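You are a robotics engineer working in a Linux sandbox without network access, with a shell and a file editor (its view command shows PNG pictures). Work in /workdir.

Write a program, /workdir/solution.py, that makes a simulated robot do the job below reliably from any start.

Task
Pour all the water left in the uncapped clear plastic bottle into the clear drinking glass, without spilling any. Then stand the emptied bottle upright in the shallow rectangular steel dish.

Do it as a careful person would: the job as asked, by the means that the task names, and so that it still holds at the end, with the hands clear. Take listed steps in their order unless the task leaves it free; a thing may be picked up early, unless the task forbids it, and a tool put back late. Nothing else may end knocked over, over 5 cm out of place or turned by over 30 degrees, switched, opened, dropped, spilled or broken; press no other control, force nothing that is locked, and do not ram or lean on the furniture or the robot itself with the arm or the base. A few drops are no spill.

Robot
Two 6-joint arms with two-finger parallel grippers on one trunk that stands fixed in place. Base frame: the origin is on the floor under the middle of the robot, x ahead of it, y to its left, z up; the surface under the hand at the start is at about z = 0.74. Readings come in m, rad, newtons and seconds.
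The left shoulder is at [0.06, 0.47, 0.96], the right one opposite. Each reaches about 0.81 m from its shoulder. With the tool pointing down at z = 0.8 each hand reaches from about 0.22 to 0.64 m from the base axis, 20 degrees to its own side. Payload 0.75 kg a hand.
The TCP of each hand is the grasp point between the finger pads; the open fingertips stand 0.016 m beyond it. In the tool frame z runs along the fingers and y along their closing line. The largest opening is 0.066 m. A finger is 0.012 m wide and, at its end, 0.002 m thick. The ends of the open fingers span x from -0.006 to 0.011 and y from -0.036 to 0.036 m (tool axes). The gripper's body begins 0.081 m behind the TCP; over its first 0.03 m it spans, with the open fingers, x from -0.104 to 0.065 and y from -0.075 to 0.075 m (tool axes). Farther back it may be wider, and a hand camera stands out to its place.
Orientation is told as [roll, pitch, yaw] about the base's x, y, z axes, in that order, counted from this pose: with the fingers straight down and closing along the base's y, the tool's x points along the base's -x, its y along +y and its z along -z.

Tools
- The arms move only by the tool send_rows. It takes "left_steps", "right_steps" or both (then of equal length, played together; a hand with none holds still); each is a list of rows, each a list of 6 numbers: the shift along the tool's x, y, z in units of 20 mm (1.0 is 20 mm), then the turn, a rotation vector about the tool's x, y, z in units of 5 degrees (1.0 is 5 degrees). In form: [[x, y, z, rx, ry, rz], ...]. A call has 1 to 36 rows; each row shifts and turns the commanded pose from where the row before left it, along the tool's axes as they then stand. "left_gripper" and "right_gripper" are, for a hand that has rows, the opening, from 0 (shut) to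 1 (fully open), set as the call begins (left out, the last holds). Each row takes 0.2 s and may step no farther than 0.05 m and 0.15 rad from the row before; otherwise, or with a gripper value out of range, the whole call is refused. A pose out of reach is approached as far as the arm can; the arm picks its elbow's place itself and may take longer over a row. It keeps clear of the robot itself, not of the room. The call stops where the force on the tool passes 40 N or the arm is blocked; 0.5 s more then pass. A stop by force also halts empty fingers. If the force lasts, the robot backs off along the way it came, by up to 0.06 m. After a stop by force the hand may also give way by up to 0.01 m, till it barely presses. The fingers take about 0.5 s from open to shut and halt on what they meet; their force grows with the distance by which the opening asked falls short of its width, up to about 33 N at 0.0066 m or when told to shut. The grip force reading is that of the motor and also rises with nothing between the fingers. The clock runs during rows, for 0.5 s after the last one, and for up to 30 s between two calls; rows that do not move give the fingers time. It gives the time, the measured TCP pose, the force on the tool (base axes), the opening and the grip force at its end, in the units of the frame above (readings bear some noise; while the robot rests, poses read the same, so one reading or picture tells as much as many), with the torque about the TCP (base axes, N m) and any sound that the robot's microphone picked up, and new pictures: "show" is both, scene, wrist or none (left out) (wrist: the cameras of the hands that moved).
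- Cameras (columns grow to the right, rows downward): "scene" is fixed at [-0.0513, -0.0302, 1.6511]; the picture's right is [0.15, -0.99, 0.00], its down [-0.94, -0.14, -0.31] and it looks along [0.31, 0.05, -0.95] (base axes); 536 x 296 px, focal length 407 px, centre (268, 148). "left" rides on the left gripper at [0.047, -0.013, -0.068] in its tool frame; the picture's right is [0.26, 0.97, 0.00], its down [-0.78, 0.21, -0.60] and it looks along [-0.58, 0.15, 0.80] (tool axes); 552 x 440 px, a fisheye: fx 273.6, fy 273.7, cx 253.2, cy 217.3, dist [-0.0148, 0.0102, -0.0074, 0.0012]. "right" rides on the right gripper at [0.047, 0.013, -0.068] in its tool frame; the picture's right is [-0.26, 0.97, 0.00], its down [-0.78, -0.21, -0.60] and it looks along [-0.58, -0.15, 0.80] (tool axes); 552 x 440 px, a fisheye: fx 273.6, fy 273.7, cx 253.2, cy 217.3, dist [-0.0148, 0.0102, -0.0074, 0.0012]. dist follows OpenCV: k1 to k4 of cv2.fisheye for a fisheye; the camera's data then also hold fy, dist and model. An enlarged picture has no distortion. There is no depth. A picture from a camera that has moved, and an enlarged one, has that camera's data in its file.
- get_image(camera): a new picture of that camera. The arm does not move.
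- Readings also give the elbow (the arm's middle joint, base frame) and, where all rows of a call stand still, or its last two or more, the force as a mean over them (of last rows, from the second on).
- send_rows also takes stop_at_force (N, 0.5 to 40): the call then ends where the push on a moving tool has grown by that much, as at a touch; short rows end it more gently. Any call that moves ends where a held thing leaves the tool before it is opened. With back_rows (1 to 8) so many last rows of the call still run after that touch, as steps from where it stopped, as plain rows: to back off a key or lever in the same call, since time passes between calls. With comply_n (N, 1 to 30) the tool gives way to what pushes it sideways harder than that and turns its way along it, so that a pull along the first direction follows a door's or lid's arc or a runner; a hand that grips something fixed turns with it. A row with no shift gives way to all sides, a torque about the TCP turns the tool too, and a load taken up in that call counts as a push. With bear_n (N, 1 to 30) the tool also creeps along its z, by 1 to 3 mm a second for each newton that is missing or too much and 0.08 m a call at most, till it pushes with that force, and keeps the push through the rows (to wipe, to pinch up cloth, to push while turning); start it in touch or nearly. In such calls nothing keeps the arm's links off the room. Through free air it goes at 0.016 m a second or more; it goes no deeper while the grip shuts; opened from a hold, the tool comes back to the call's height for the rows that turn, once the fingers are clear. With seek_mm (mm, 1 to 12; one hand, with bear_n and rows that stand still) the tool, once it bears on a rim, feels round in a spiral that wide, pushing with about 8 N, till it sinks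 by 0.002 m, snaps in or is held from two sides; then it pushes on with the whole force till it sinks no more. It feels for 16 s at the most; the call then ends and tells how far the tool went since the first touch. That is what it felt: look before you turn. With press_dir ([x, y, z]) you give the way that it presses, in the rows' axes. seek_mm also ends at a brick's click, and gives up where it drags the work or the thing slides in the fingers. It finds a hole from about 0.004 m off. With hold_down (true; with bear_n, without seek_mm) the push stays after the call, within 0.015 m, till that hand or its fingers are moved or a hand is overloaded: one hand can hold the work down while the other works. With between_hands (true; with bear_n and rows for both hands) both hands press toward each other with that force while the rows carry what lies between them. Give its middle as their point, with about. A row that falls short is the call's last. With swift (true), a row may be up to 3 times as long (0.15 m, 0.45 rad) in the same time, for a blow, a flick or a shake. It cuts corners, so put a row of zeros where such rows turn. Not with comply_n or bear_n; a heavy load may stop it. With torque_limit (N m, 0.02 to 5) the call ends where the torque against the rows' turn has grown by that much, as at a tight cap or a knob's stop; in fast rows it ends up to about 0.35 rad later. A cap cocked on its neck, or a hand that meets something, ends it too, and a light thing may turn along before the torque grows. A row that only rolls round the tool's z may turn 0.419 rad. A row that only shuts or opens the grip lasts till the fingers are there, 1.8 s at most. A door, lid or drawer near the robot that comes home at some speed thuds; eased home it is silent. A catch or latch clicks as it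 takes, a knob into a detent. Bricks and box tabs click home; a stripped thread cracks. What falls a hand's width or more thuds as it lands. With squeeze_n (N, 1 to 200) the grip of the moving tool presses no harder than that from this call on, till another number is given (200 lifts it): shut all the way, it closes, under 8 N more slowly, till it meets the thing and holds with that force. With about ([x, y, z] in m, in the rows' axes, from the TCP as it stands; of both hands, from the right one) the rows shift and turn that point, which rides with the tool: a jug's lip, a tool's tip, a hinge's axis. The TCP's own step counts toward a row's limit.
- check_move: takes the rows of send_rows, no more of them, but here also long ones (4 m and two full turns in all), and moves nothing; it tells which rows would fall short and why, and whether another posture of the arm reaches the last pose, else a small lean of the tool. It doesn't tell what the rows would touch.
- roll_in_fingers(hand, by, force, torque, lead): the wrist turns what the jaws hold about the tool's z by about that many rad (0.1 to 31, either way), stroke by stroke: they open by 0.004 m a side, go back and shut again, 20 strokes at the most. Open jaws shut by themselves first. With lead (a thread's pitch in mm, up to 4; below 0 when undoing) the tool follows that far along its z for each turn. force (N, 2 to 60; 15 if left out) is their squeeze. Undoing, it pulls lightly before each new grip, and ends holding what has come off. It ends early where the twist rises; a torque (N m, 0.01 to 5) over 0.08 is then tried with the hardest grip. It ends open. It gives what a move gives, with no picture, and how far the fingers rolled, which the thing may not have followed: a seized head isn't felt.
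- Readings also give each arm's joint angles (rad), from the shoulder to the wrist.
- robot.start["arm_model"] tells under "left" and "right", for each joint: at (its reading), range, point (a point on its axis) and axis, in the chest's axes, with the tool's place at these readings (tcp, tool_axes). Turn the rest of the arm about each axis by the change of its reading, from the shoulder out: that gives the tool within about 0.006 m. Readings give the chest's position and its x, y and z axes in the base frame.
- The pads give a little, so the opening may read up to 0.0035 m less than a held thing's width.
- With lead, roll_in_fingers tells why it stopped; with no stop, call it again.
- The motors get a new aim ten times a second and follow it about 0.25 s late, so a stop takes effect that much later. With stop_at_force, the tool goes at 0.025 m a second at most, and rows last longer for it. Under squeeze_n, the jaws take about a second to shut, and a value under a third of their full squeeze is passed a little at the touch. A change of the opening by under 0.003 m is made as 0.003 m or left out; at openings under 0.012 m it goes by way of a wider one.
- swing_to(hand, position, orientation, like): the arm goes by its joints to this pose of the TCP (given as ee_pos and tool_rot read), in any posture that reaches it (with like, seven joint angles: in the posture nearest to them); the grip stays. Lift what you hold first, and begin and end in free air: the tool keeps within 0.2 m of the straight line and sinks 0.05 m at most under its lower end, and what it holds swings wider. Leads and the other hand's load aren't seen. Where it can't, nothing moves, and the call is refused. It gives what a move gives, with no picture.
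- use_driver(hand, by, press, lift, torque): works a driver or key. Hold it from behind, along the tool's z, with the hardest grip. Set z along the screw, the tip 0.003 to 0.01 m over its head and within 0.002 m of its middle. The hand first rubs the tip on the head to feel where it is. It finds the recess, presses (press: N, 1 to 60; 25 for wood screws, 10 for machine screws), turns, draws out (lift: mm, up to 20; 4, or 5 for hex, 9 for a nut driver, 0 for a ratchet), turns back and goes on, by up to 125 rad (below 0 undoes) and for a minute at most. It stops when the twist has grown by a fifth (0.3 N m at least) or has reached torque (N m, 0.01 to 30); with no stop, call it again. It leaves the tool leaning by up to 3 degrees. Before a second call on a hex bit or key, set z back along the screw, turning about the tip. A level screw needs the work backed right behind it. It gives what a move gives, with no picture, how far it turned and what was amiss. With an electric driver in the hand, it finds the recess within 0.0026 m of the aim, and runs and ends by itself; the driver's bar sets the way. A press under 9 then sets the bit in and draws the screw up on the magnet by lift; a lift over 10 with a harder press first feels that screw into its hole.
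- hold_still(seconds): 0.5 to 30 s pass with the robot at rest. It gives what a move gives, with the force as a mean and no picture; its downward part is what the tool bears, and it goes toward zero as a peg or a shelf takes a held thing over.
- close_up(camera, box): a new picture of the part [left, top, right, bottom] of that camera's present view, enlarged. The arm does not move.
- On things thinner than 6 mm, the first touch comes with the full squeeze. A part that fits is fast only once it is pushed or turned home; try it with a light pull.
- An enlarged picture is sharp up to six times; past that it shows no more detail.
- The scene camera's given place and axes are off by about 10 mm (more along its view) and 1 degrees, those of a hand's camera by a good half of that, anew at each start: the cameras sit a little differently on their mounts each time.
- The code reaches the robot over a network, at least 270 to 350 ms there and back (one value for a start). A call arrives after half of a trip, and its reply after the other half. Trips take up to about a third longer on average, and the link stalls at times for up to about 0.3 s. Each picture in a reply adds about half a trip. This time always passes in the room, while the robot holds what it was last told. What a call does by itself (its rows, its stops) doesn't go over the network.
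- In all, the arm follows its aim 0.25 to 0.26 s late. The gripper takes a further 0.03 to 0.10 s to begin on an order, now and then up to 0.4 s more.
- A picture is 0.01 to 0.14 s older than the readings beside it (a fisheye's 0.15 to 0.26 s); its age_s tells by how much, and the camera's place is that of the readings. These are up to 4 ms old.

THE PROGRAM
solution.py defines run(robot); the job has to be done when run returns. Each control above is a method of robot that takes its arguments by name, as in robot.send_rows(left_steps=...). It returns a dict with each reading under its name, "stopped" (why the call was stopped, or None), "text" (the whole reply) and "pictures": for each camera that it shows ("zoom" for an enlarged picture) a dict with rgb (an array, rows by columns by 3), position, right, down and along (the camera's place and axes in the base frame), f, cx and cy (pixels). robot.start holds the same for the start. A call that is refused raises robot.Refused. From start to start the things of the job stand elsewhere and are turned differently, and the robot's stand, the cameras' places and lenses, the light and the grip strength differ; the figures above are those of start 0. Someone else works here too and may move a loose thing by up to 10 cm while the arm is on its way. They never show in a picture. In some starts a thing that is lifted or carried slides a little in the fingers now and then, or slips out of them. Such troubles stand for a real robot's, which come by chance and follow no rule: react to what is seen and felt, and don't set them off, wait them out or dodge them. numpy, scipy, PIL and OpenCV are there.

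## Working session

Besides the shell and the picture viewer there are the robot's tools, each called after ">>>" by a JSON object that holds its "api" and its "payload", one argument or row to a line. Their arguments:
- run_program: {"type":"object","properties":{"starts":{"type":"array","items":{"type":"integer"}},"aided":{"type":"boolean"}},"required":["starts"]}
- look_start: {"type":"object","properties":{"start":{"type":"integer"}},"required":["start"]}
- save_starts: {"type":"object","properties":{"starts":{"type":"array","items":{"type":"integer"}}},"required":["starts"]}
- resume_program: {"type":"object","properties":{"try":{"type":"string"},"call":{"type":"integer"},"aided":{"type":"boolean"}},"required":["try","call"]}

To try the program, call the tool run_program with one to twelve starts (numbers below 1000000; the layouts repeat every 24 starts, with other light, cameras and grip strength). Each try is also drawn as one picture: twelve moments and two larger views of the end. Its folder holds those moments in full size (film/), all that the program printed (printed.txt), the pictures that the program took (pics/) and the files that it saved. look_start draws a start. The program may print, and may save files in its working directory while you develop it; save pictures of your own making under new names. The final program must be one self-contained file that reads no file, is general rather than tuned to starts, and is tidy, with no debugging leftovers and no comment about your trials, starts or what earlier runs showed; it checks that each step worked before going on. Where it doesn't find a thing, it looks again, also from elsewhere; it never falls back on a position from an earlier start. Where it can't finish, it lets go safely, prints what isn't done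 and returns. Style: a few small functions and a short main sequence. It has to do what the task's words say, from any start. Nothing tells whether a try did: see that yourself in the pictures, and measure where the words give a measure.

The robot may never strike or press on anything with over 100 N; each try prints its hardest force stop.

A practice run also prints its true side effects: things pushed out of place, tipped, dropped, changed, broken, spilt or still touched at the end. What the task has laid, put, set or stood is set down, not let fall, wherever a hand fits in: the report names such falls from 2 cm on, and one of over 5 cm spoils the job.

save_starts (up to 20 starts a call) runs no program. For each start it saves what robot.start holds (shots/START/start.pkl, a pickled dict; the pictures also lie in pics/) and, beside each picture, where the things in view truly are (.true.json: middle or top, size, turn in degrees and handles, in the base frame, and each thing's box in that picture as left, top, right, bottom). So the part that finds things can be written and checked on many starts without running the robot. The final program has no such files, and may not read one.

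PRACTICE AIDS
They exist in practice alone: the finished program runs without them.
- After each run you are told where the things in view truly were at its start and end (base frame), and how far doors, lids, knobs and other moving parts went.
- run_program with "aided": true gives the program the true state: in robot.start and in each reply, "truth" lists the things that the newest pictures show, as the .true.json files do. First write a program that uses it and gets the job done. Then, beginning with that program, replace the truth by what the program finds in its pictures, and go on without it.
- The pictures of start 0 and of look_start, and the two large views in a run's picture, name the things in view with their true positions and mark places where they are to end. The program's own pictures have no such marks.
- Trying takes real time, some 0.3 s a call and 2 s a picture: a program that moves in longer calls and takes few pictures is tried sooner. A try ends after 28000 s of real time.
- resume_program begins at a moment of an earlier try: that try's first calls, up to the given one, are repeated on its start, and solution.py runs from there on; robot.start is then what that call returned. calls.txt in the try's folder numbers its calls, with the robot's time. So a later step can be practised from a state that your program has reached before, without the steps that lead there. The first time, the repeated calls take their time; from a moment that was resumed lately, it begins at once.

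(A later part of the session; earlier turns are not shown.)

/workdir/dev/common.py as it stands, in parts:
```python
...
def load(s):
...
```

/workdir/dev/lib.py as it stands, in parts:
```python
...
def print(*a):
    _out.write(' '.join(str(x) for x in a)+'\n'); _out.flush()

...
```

View /workdir/dev/w.png

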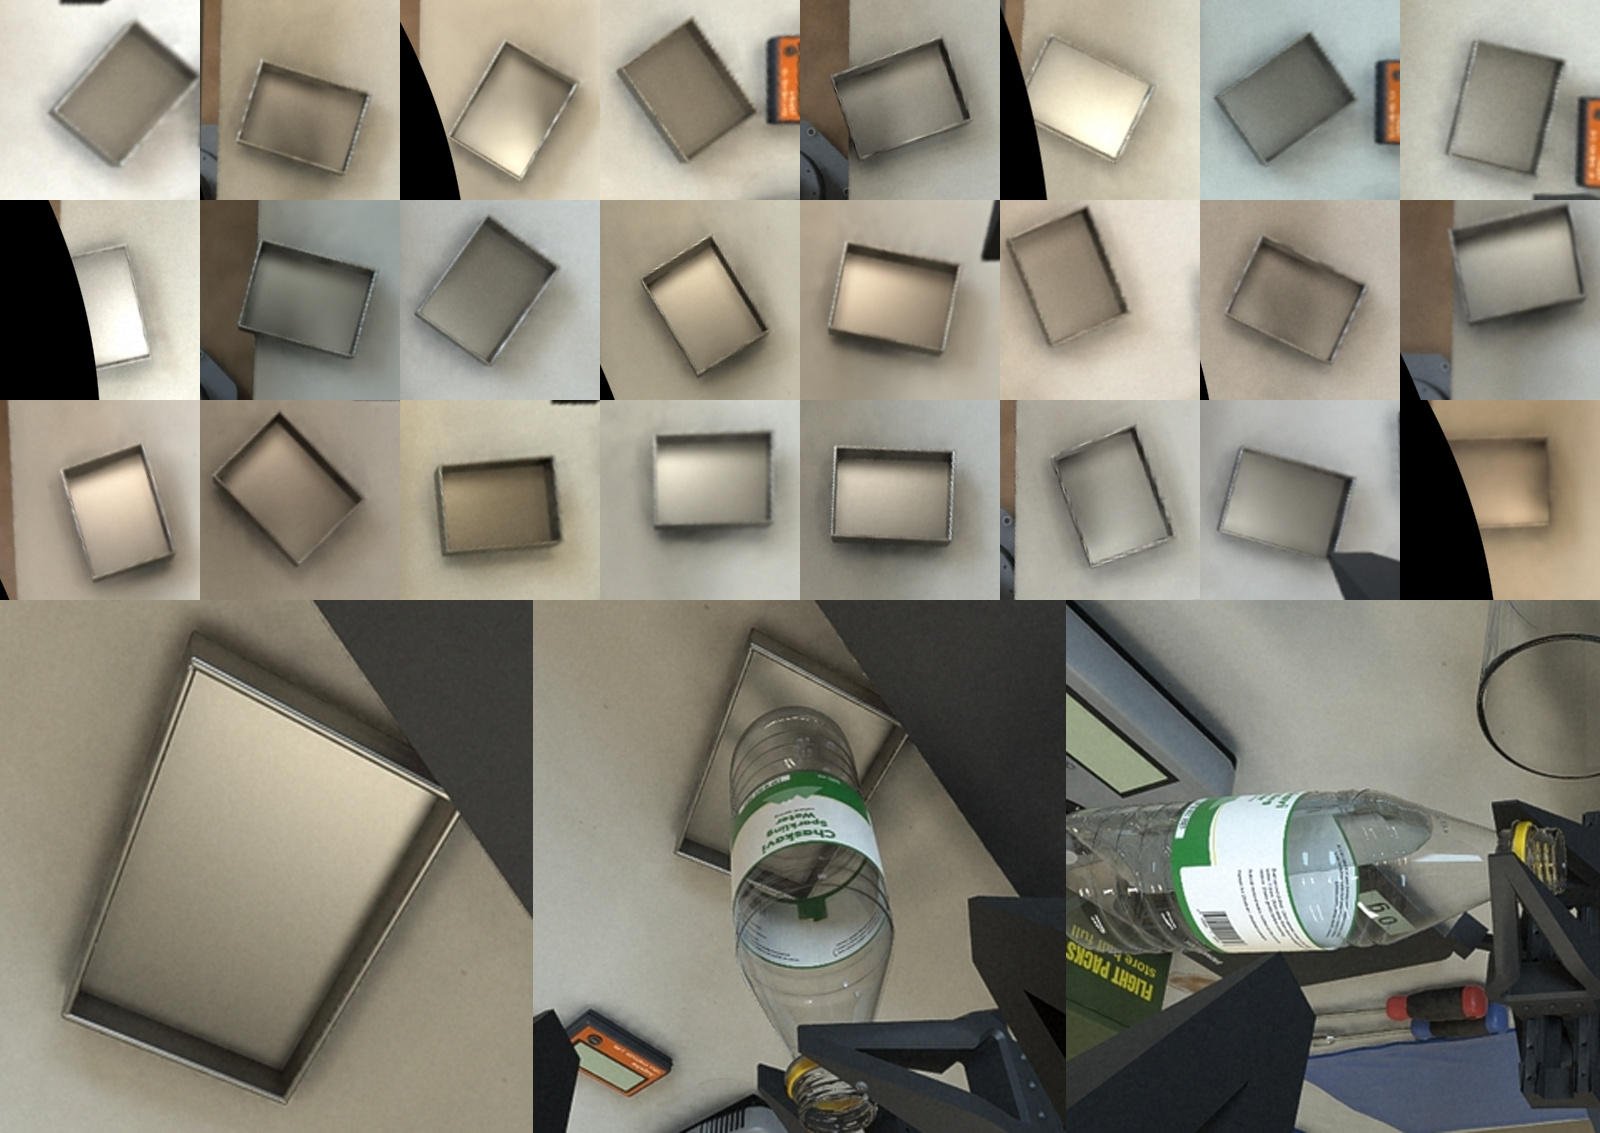

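```bash
cd /workdir; ls; ls dev runs; cat dev/kin.py dev/lib.py
```

```text
dev
pics
runs
shots
solution.py
start0
dev:
common.py
e1.py
e2.py
e3.py
e4.py
fr.py
kin.py
lib.py
look1.py
m0.png
m12.png
m24.png
prof.py
rel.py
sheet.py
w.png

runs:
003_start19
004_start19
005_start0
005_start12
005_start6
006_start0
006_start12
006_start6
007_start0
007_start12
import numpy as np
from scipy.spatial.transform import Rotation as Rot
DOWN=np.diag([-1.,1.,-1.])
def unit(v): v=np.asarray(v,float); return v/np.linalg.norm(v)
def turn(axis,angle): return Rot.from_rotvec(unit(axis)*angle).as_matrix()
def rot_of(rpy): return Rot.from_euler('xyz',rpy).as_matrix()@DOWN
def rpy_of(R): return Rot.from_matrix(R@DOWN).as_euler('xyz')
class Kin:
    def __init__(s,start,side):
        m=start['arm_model'][side]; s.j=[i for i,r in enumerate(m['range']) if r[1]>r[0]]
        s.at=np.array(m['at']); s.rng=np.array(m['range']); o=np.array(start['chest position'])
        s.pt=np.array(m['point'])+o; s.ax=np.array(m['axis']); s.tcp=np.array(m['tcp'])+o
        s.R=Rot.from_matrix(np.array(m['tool_axes']).T).as_matrix()
    def fk(s,q):
        R=np.eye(3); t=np.zeros(3); pts=[]; axs=[]
        for i in s.j:
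            pts.append(R@s.pt[i]+t); axs.append(R@s.ax[i])
            Q=turn(s.ax[i],q[i]-s.at[i]); t=t+R@(s.pt[i]-Q@s.pt[i]); R=R@Q
        return R@s.tcp+t, R@s.R, np.array(pts), np.array(axs)
    def ik(s,p,R,q0,n=60):
        q=np.array(q0,float)
        for _ in range(n):
            P,Q,pts,axs=s.fk(q)
            e=np.r_[p-P,0.2*Rot.from_matrix(R@Q.T).as_rotvec()]
            if np.linalg.norm(e)<2e-4: return q
            J=np.vstack([np.cross(axs,P-pts).T,0.2*axs.T])
            d=J.T@np.linalg.solve(J@J.T+1e-4*np.eye(6),e)
            q[s.j]+=d*min(1,0.4/np.abs(d).max())
            q=np.clip(q,s.rng[:,0],s.rng[:,1])
        return None
def level(yaw,dip=0.,top=False):
    z=np.array([np.cos(yaw)*np.cos(dip),np.sin(yaw)*np.cos(dip),-np.sin(dip)])
    y=np.array([-np.sin(yaw),np.cos(yaw),0.])*(-1 if top else 1)
    return np.c_[np.cross(y,z),y,z]
import pickle
np.set_printoptions(precision=4,suppress=True,linewidth=200)
LOG=[]; MOVES=[]
_out=open('out.txt','w')
def print(*a):
    _out.write(' '.join(str(x) for x in a)+'\n'); _out.flush()

import warnings; warnings.simplefilter('ignore')
def truth(r,name):
    for t in r.get('truth',[]):
        if t['name']==name and 'centre' in t: return t
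class Arm:
    def __init__(s,robot,side):
        s.robot,s.side=robot,side; s.kin=Kin(robot.start,side); s.read(robot.start); s.cp,s.cR=s.p,s.R
    def read(s,r):
        s.r=r; s.p=np.array(r[s.side+'_ee_pos']); s.R=rot_of(r[s.side+'_tool_rot']); s.q=np.array(r[s.side+'_joint angles'])
    def rep(s,tag):
        r=s.r; b=truth(r,'water bottle'); qc=s.kin.ik(s.cp,s.cR,s.q); qm=s.kin.ik(s.p,s.R,s.q)
        MOVES.append(dict(side=s.side,tag=tag,q=s.q,qc=qc,qm=qm,p=s.p,R=s.R,cp=s.cp,cR=s.cR,F=r[s.side+'_ft_force'],T=r[s.side+'_wrist_torque'],w=r[s.side+'_width'],g=r[s.side+'_gripper_force'],stop=r['stopped'],truth=r.get('truth'),t=r['time_s']))
        g=truth(r,'tumbler'); d=truth(r,'steel parts dish')
        print(f"{s.side[0]} {tag:8s} t={r['time_s']} p={s.p} err={((s.p-s.cp)*1000).round(0)} w={r[s.side+'_width']} stop={r['stopped']}", b and (b['centre'],b['tilt'],b['foot_top_z'][0]), g and g['centre'][:2], d and d['centre'][:2], [l for l in r['text'].split('\n') if not l.startswith(('left_','right_','time','chest','left joints','right joints'))])
        return
        print(f"{tag:10s} t={r['time_s']} p={s.p} err={(s.p-s.cp)*1000} rot={np.degrees(Rot.from_matrix(s.R@s.cR.T).as_rotvec()).round(1)} F={r[s.side+'_ft_force']} T={r[s.side+'_wrist_torque']} w={r[s.side+'_width']} g={r[s.side+'_gripper_force']} q={s.q.round(2)} stop={r['stopped']}", b and (b['centre'],b['tilt'],b['foot_top_z']), [l for l in r['text'].split('\n') if not l.startswith(('left_','right_','time','chest','left joints','right joints'))])
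    def swing(s,p,R,like=None,tag='swing'):
        q=s.kin.ik(np.array(p),R,s.q if like is None else like)
        s.read(s.robot.swing_to(hand=s.side,position=list(map(float,p)),orientation=list(map(float,rpy_of(R))),like=list(map(float,q)))); s.cp,s.cR=np.array(p,float),R; s.rep(tag)
    def path(s,poses,grip=None,tag='path',**kw):
        rows=[]
        for p,R in poses:
            rows.append(list(map(float,np.r_[s.cR.T@(p-s.cp)/0.02,Rot.from_matrix(s.cR.T@R).as_rotvec()/np.radians(5)]))); s.cp,s.cR=np.array(p,float),R
        if grip is not None: kw[s.side+'_gripper']=grip
        for i in range(0,len(rows),36):
            s.read(s.robot.send_rows(**{s.side+'_steps':rows[i:i+36]},**kw))
        s.rep(tag)
    def go(s,p,R=None,step=0.02,rstep=0.1,still=0,**kw):
        R=s.cR if R is None else R; p=np.array(p,float); w=Rot.from_matrix(R@s.cR.T).as_rotvec()
        n=max(1,int(np.ceil(max(np.linalg.norm(p-s.cp)/step,np.linalg.norm(w)/rstep))))
        s.path([(s.cp+(p-s.cp)*k/n,Rot.from_rotvec(w*k/n).as_matrix()@s.cR) for k in range(1,n+1)]+[(p,R)]*still,**kw)
    def snap(s,tag,box=None,cam=None):
        cam=cam or s.side
        r=s.robot.get_image(camera=cam) if box is None else s.robot.close_up(camera=cam,box=box)
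        pic=list(r['pictures'].values())[0]
        LOG.append(dict(tag=tag,side=cam,pic=pic,p=s.p,R=s.R,q=s.q,truth=r.get('truth')))
        b=truth(r,'water bottle'); print('   snap',len(LOG)-1,tag,cam,b and (b['centre'],b['tilt'],b['foot_top_z']))
        return r
def save(): pickle.dump(LOG,open('log.pkl','wb')); pickle.dump(MOVES,open('moves.pkl','wb'))
def aim(side,cam,target,up=(0,0,1)):
    sg=1 if side=='left' else -1
    C=np.array([[0.26*sg,0.97,0],[-0.78,0.21*sg,-0.6],[-0.58,0.15*sg,0.8]]).T
    C=Rot.from_matrix(C).as_matrix()@turn([1,0,0],np.radians(20))
    a=unit(np.array(target)-cam); r=unit(np.cross(up,a)); W=np.c_[r,np.cross(a,r),a]
    R=W@C.T
    return np.array(cam)-R@np.array([0.047,-0.013*sg,-0.068]),R

import cv2
def cam_pose(arm):
    sg=1 if arm.side=='left' else -1
    C=Rot.from_matrix(np.array([[0.26*sg,0.97,0],[-0.78,0.21*sg,-0.6],[-0.58,0.15*sg,0.8]]).T).as_matrix()
    return arm.p+arm.R@np.array([0.047,-0.013*sg,-0.068]),arm.R@C
def box_for(arm,P,half):
    c,W=cam_pose(arm); v=W.T@(np.array(P)-c); th=np.arctan2(np.hypot(v[0],v[1]),v[2]); u=np.array([253.2,217.3])+273.6*th*unit(v[:2]); h=273.6*np.arctan(half/np.linalg.norm(v))
    return [int(max(0,u[0]-h)),int(max(0,u[1]-h)),int(min(551,u[0]+h)),int(min(439,u[1]+h))]
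def heading(arm,p,rw=0.28):
    d=np.array(p[:2])-arm.kin.pt[1][:2]; rho=np.linalg.norm(d)
    rel=np.arccos(np.clip((rho**2+0.04-rw**2)/(0.4*rho),-1,1))
    return np.arctan2(d[1],d[0])-rel*(1 if arm.side=='left' else -1)
def settle(arm,p,R,n=3,tol=0.002,tag='settle'):
    for i in range(n):
        e=p-arm.p
        if np.abs(e).max()<tol: break
        arm.go(arm.cp+e,R@arm.R.T@arm.cR,tag=tag)
```

```bash
cd /workdir; cat dev/e2.py; cat dev/look1.py dev/common.py dev/sheet.py
```

```text
def now(robot,name):
    for c in ('scene','left','right'):
        t=truth(robot.get_image(camera=c),name)
        if t: return np.array(t['centre'])
def pick(robot,A,h):
    b=np.array((truth(A.r,'water bottle') or {'centre':now(robot,'water bottle')})['centre'])
    for k in range(3):
        neck=np.r_[b[:2],0.74+h]; yaw=heading(A,neck,0.36); R=level(yaw)
        A.swing(neck-0.09*R[:,2]+[0,0,0.13],R,like=[0.9,0.3,0,2.1,0,-0.8,0])
        b2=now(robot,'water bottle')
        if np.linalg.norm(b2-b)>0.01: print('MOVED1',b,b2); b=b2; continue
        A.go(neck-0.09*R[:,2]+[0,0,0.02],tag='pre'); A.snap('pre',box_for(A,neck,0.07))
        b2=now(robot,'water bottle')
        if np.linalg.norm(b2-b)>0.01: print('MOVED2',b,b2); b=b2; A.go(A.cp+[0,0,0.13]); continue
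        A.go(neck-0.04*R[:,2]+[0,0,0.01],tag='pre2'); A.snap('pre2',box_for(A,neck,0.045))
        b2=now(robot,'water bottle')
        if np.linalg.norm(b2-b)>0.01: print('MOVED3',b,b2); b=b2; A.go(A.cp-0.05*R[:,2]); A.go(A.cp+[0,0,0.13]); continue
        break
    A.go(neck+0.004*R[:,2]+[0,0,0.008],step=0.01,tag='at'); settle(A,neck+0.004*R[:,2],R); A.snap('at',box_for(A,neck,0.035))
    A.go(A.cp,grip=0,still=4,tag='shut'); A.snap('shut',box_for(A,neck,0.035))
    z=A.p[2]
    A.go(A.cp+[0,0,0.045],step=0.01,tag='lift'); A.snap('lift')
    A.go(A.cp+[0,0,0.04],step=0.01,tag='lift2')
    A.go(A.cp+[0,0,0.06],step=0.01,tag='lift3')
    return z
def observe(O,target,dist=0.33,elev=50,off=0.):
    d=np.array(target[:2])-O.kin.pt[1][:2]; a=np.arctan2(d[1],d[0])+off; e=np.radians(elev)
    for dd in np.arange(dist,0.6,0.02):
        p,R=aim(O.side,np.array(target)-dd*np.array([np.cos(a)*np.cos(e),np.sin(a)*np.cos(e),-np.sin(e)]),target)
        if O.kin.ik(p,R,[0.9,0.2,0,1.3,0,1.5,0]) is not None: break
    O.swing(p,R,like=[0.9,0.2,0,1.3,0,1.5,0],tag='observe')
def put(robot,A,O,P,z):
    R=level(heading(A,P,0.3))
    A.go(np.r_[P[:2],z+0.13],R,tag='over')
    A.go(np.r_[P[:2],z+0.045],tag='hover'); settle(A,np.r_[P[:2],z+0.035],R)
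    O.snap('hover',box_for(O,np.r_[P[:2],0.84],0.17))
    b=now(robot,'water bottle')
    base=b+(b-A.p)/np.linalg.norm(b-A.p)*0.106
    A.go(A.cp+np.r_[P[:2]-base[:2],0],tag='corr')
    A.go(A.cp+[0,0,z+0.002-A.p[2]],step=0.005,tag='down'); O.snap('down',box_for(O,np.r_[P[:2],0.84],0.17))
    A.go(A.cp,grip=1,still=3,tag='open'); A.go(A.cp-0.07*A.R[:,2]+[0,0,0.02],tag='back'); A.go(A.cp+[0,0,0.13],tag='up')
    O.snap('after',box_for(O,np.r_[P[:2],0.84],0.17))
def run(robot):
    L,Rt=Arm(robot,'left'),Arm(robot,'right')
    b=np.array(truth(robot.start,'water bottle')['centre'])
    h=[0.193,0.2,0.186,0.207][int(b[0]*1000)%4]; print('h',h)
    try:
        for A,y in ((L,0.2),(Rt,-0.12)):
            A.go([0.29,y,1.14],level(0,np.radians(100)),tag='survey'); A.snap('survey')
        Rt.go([0.3,-0.3,1.14])
        z=pick(robot,L,h)
        g=now(robot,'tumbler')
        observe(Rt,np.r_[g[:2],0.87],0.36,40)
        Rt.snap('glass',box_for(Rt,np.r_[g[:2],0.83],0.15))
        for k in range(3):
            R0=level(heading(L,g)); out=np.cross([0,0,1],R0[:,2]); ax=np.cross(out,[0,0,1])
            def pose(th):
                t=np.radians(th); zz=max(0.9,0.865+0.187*np.cos(t)+0.032*np.sin(t))
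                return np.r_[g[:2],zz+0.005]+out*(0.015+0.028*np.sin(t)), turn(ax,t)@R0
            L.go(*pose(0),tag='over')
            L.path([pose(t) for t in np.arange(4,73,4)],tag='t72')
            g2=now(robot,'tumbler')
            if np.linalg.norm(g2-g)<0.005: break
            print('GLASS MOVED',g,g2); L.path([pose(t) for t in np.arange(68,-1,-4)],tag='t0'); g=g2
        Rt.snap('t72',box_for(Rt,np.r_[g[:2],0.87]+0.05*out,0.16))
        L.path([pose(t) for t in np.arange(74,91,2)],tag='t90')
        Rt.snap('t90',box_for(Rt,np.r_[g[:2],0.87]+0.05*out,0.16))
        L.path([pose(t) for t in np.arange(90.7,103,0.7)],tag='t102'); Rt.snap('t102',box_for(Rt,np.r_[g[:2],0.87],0.09))
        L.path([pose(t) for t in np.arange(103,111,0.7)]+[pose(t) for t in np.arange(112,126,2)]+[pose(125)]*10,tag='t125')
        Rt.snap('t125',box_for(Rt,np.r_[g[:2],0.87]+0.05*out,0.16))
        L.path([pose(t) for t in np.arange(120,-1,-5)],tag='t0')
        d=now(robot,'steel parts dish')
        if np.linalg.norm(d[:2]-[0.06,0.47])<0.74:
            observe(Rt,np.r_[d[:2],0.82],0.33,55); Rt.snap('dish',box_for(Rt,d,0.15))
            put(robot,L,Rt,d,z)
        else:
            observe(Rt,np.r_[b[:2],0.82],0.36,50)
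            put(robot,L,Rt,b,z)
            L.swing([0.3,0.25,1.12],DOWN,like=[0.9,0.2,0,1.3,0,1.5,0.9])
            z=pick(robot,Rt,h)
            d=now(robot,'steel parts dish')
            observe(L,np.r_[d[:2],0.82],0.33,50); L.snap('dish',box_for(L,d,0.15))
            put(robot,Rt,L,d,z)
    finally: save()
from common import *; import cv2,pickle
def project(p,P):
    v=(P-p['position'])@np.array([p['right'],p['down'],p['along']]).T
    if 'dist' in p:
        r=np.hypot(v[...,0],v[...,1])+1e-9; t=np.arctan2(r,v[...,2]); k=p['dist']; s=t*(1+k[0]*t**2+k[1]*t**4+k[2]*t**6+k[3]*t**8)/r
    else: s=1/v[...,2]
    return (v[...,:2]*s[...,None]*p['f']+[p['cx'],p['cy']]).astype(np.float32)
def rect(p,c,z,half,n):
    g=np.linspace(-half,half,n); X,Y=np.meshgrid(g,g); uv=project(p,np.dstack([c[0]+X,c[1]+Y,0*X+z]))
    return cv2.remap(p['rgb'],uv,None,cv2.INTER_LINEAR)
if __name__=='__main__':
    t=[]
    for s in list(range(1,25)):
        d,th=load(s); t.append(rect(d['pictures']['right'],th['steel parts dish']['centre'],0.76,0.1,200))
    top=np.vstack([np.hstack(t[i:i+8]) for i in range(0,24,8)])
    L=pickle.load(open('/workdir/runs/005_start6/log.pkl','rb'))
    a=cv2.resize(L[12]['pic']['rgb'][170:440,170:440],(533,533),interpolation=cv2.INTER_CUBIC)
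    b=cv2.resize(L[13]['pic']['rgb'][160:480,140:460],(533,533),interpolation=cv2.INTER_CUBIC)
    c=cv2.resize(L[9]['pic']['rgb'][200:520,80:400],(534,533),interpolation=cv2.INTER_CUBIC)
    cv2.imwrite('w.png',np.vstack([top,np.hstack([a,b,c])])[:,:,::-1])
import pickle, json, numpy as np, glob, os
def load(s):
    d=pickle.load(open(f'/workdir/shots/{s}/start.pkl','rb'))
    th={}
    for c in ['scene','left','right']:
        for t in json.load(open(f'/workdir/shots/{s}/pics/000_{c}.true.json'))['things']:
            k=t['name']+('_top' if 'top' in t else '')
            th.setdefault(k,t)
    return d,th
import pickle,sys,numpy as np,cv2
run=sys.argv[1]; L=pickle.load(open(f'/workdir/runs/{run}/log.pkl','rb'))
idx=eval(sys.argv[2]) if len(sys.argv)>2 else range(len(L)); n=int(sys.argv[3]) if len(sys.argv)>3 else 5; w=1600//n
tiles=[]
for i in idx:
    im=L[i]['pic']['rgb']; im=cv2.resize(im,(w,int(w*im.shape[0]/im.shape[1])),interpolation=cv2.INTER_AREA); t=np.zeros((w,w,3),np.uint8); t[:im.shape[0]]=im[:w]
    cv2.putText(t,f"{i} {L[i]['tag']} {L[i]['side']}",(3,14),0,0.5,(255,0,255),1); tiles.append(t)
while len(tiles)%n: tiles.append(np.zeros((w,w,3),np.uint8))
cv2.imwrite('/workdir/dev/w.png',np.vstack([np.hstack(tiles[i:i+n]) for i in range(0,len(tiles),n)])[:,:,::-1])
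```

```bash
cd /workdir; cat dev/e3.py dev/e4.py; cd dev; python sheet.py 005_start6 "range(20)" 5; python -c "
import pickle
for r in ['004_start19','005_start0','005_start6','005_start12','006_start0','006_start6','006_start12','007_start0','007_start12']:
    L=pickle.load(open(f'/workdir/runs/{r}/log.pkl','rb')); print(r,[(i,l['tag'],l['side'][0]) for i,l in enumerate(L)])
"
```

```text
def run(robot):
    L,Rt=Arm(robot,'left'),Arm(robot,'right')
    b=np.array(truth(robot.start,'water bottle')['centre'])
    try:
        L.go(L.cp+[0,0,0.05]); Rt.go([0.25,-0.25,1.1])
        p,R=aim('right',np.array([b[0]-0.02,b[1]-0.28,1.1]),np.r_[b[:2],0.85]); Rt.swing(p,R,like=[0.9,0.2,0,1.3,0,1.5,0]); Rt.snap('o')
        neck=np.r_[b[:2],0.94]; R=level(heading(L,neck,0.36))
        L.swing(neck-0.06*R[:,2]+[0,0,0.12],R,like=[0.9,0.3,0,2.1,0,-0.8,0])
        L.go(neck-0.06*R[:,2]+[0,0,0.02]); Rt.snap('o')
        b=np.array(truth(L.r,'water bottle')['centre']); neck=np.r_[b[:2],0.94]
        L.go(neck+0.004*R[:,2]+[0,0,0.02])
        xy=L.cp[:2]
        for h in (0.196,0.196,0.184,0.184,0.172):
            print('--- h',h)
            L.go(np.r_[xy,0.74+h+0.005],tag='at'); L.go(L.cp+[0,0,0.74+h-L.p[2]],tag='at')
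            L.go(L.cp,grip=0,still=4,tag='shut'); z=L.cp[2]; 
            if h==0.196: L.snap('shut')
            for k in range(3): L.go(L.cp+[0,0,0.022],step=0.01,tag='lift')
            for k in (1,-1,1,-1): L.go(L.cp+0.03*k*R[:,1],step=0.01,tag='side')
            if h==0.196: L.snap('held')
            f=truth(L.r,'water bottle')['foot_top_z'][0]
            L.go(L.cp+[0,0,-0.025-0.6*(f-0.74)],step=0.01,tag='down')
            f=truth(L.r,'water bottle')['foot_top_z'][0]
            L.go(L.cp+[0,0,-(f-0.738)],step=0.01,tag='down')
            L.go(L.cp,grip=1,still=3,tag='open')
            L.go(np.r_[xy,0.99],tag='up')
    finally: save()
def run(robot):
    L,Rt=Arm(robot,'left'),Arm(robot,'right')
    b=np.array(truth(robot.start,'water bottle')['centre'])
    try:
        L.go(L.cp+[0,0,0.05]); Rt.go([0.25,-0.25,1.1])
        p,R=aim('right',np.array([b[0]-0.02,b[1]-0.28,1.1]),np.r_[b[:2],0.85]); Rt.swing(p,R,like=[0.9,0.2,0,1.3,0,1.5,0]); Rt.snap('o')
        neck=np.r_[b[:2],0.94]; R=level(heading(L,neck,0.3))
        L.swing(neck-0.06*R[:,2]+[0,0,0.12],R,like=[0.9,0.3,0,2.1,0,-0.8,0])
        L.go(neck-0.06*R[:,2]+[0,0,0.02]); Rt.snap('o')
        b=np.array(truth(L.r,'water bottle')['centre']); neck=np.r_[b[:2],0.94]
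        L.go(neck+0.004*R[:,2]+[0,0,0.02])
        xy=L.cp[:2]; out=np.cross([0,0,1],R[:,2]); ax=np.cross(out,[0,0,1])
        def rel(): return (L.R.T@(np.array(truth(L.r,'water bottle')['centre'])-L.p))[0]
        def down():
            for k in range(6):
                f=truth(L.r,'water bottle')['foot_top_z'][0]
                if f<0.7415: break
                L.go(L.cp+[0,0,-(f-0.738)],step=0.01,tag='down')
            L.go(L.cp,grip=1,still=3,tag='open')
        for h in (0.185,0.16):
            for k in range(4):
                L.go(np.r_[xy,0.99],tag='up')
                L.go(np.r_[xy,0.74+h+0.005],tag='at'); L.go(L.cp+[0,0,0.74+h-L.p[2]],tag='at')
                L.go(L.cp,grip=0,still=4,tag='shut'); r0=rel()
                for k in range(5): L.go(L.cp+[0,0,0.012],step=0.012,tag='lift')
                if rel()-r0<0.008: break
                down()
            L.go(np.r_[xy,1.04],tag='lift')
            L.go(np.r_[xy,1.02],turn(ax,np.radians(40))@R,tag='tilt')
            L.go(np.r_[xy,0.96],turn(ax,np.radians(78))@R,tag='tilt')
            for k in range(16):
                L.go(L.cp+(0.02*(-1)**k)*R[:,2],step=0.005,tag='side')
            for k in range(8):
                L.go(L.cp,still=3,tag='still')
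            Rt.snap('o')
            L.go(np.r_[xy,1.02],turn(ax,np.radians(40))@R,tag='tilt')
            L.go(np.r_[xy,1.02],R,tag='tilt'); down()
    finally: save()
004_start19 [(0, 'obs', 'r'), (1, 'pre', 'l'), (2, 'pre2', 'l'), (3, 'at', 'l'), (4, 'at', 'r'), (5, 'at', 'l'), (6, 'at', 'r'), (7, 'shut', 'l'), (8, 'shut', 'r'), (9, 'lift', 'l'), (10, 'lift', 'r'), (11, 'x', 'r'), (12, 'over', 'l'), (13, 't55', 'l'), (14, 't55', 'r'), (15, 't70', 'l'), (16, 't70', 'r'), (17, 't78', 'l'), (18, 't78', 'r'), (19, 't84', 'l'), (20, 't84', 'r'), (21, 't90', 'l'), (22, 't90', 'r'), (23, 't96', 'l'), (24, 't96', 'r'), (25, 't102', 'l'), (26, 't102', 'r'), (27, 't110', 'l'), (28, 't110', 'r'), (29, 't120', 'l'), (30, 't120', 'r'), (31, 't125', 'l'), (32, 't125', 'r'), (33, 'end', 'r'), (34, 'low', 'l'), (35, 'down', 'l'), (36, 'back', 'l')]
005_start0 [(0, 'survey', 'l'), (1, 'survey', 'r'), (2, 'pre', 'l'), (3, 'pre2', 'l'), (4, 'at', 'l'), (5, 'shut', 'l'), (6, 'lift', 'l'), (7, 'glass', 'r'), (8, 't72', 'r')]
005_start6 [(0, 'survey', 'l'), (1, 'survey', 'r'), (2, 'pre', 'l'), (3, 'pre2', 'l'), (4, 'at', 'l'), (5, 'shut', 'l'), (6, 'lift', 'l'), (7, 'glass', 'r'), (8, 't72', 'r'), (9, 't90', 'r'), (10, 't102', 'r'), (11, 't125', 'r'), (12, 'dish', 'r'), (13, 'hover', 'r'), (14, 'down', 'r'), (15, 'after', 'r')]
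005_start12 [(0, 'survey', 'l'), (1, 'survey', 'r'), (2, 'pre', 'l'), (3, 'pre2', 'l'), (4, 'at', 'l'), (5, 'shut', 'l'), (6, 'lift', 'l'), (7, 'glass', 'r'), (8, 't72', 'r'), (9, 't90', 'r'), (10, 't102', 'r'), (11, 't125', 'r')]
006_start0 [(0, 'o', 'r'), (1, 'o', 'r'), (2, 'shut', 'l'), (3, 'held', 'l'), (4, 'shut', 'l'), (5, 'held', 'l')]
006_start6 [(0, 'o', 'r'), (1, 'o', 'r'), (2, 'shut', 'l'), (3, 'held', 'l'), (4, 'shut', 'l'), (5, 'held', 'l')]
006_start12 [(0, 'o', 'r'), (1, 'o', 'r'), (2, 'shut', 'l'), (3, 'held', 'l'), (4, 'shut', 'l'), (5, 'held', 'l')]
007_start0 [(0, 'o', 'r'), (1, 'o', 'r'), (2, 'o', 'r'), (3, 'o', 'r')]
007_start12 [(0, 'o', 'r'), (1, 'o', 'r'), (2, 'o', 'r'), (3, 'o', 'r')]Traceback (most recent call last):
  File "/workdir/dev/sheet.py", line 6, in <module>
    im=L[i]['pic']['rgb']; im=cv2.resize(im,(w,int(w*im.shape[0]/im.shape[1])),interpolation=cv2.INTER_AREA); t=np.zeros((w,w,3),np.uint8); t[:im.shape[0]]=im[:w]
       ~^^^
IndexError: list index out of range
```

View /workdir/dev/w.png

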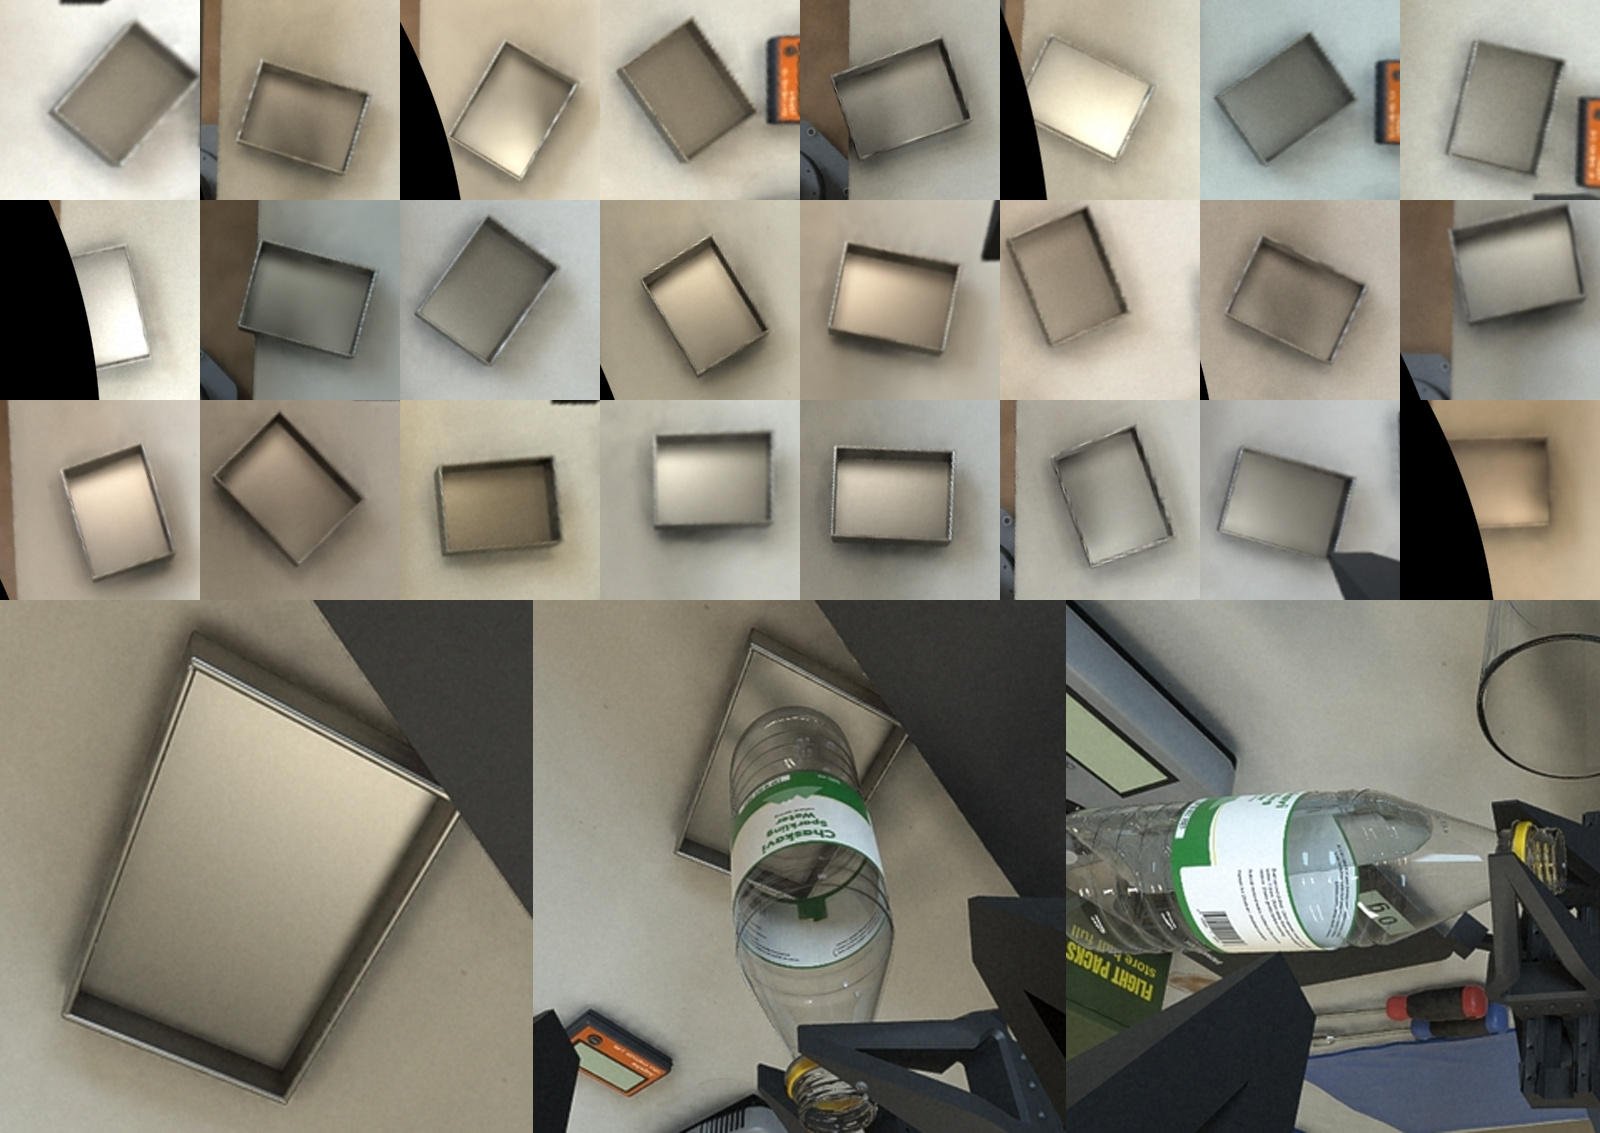

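```bash
cd /workdir/dev; python sheet.py 005_start6 "range(16)" 4
```

```text
(no output)
```

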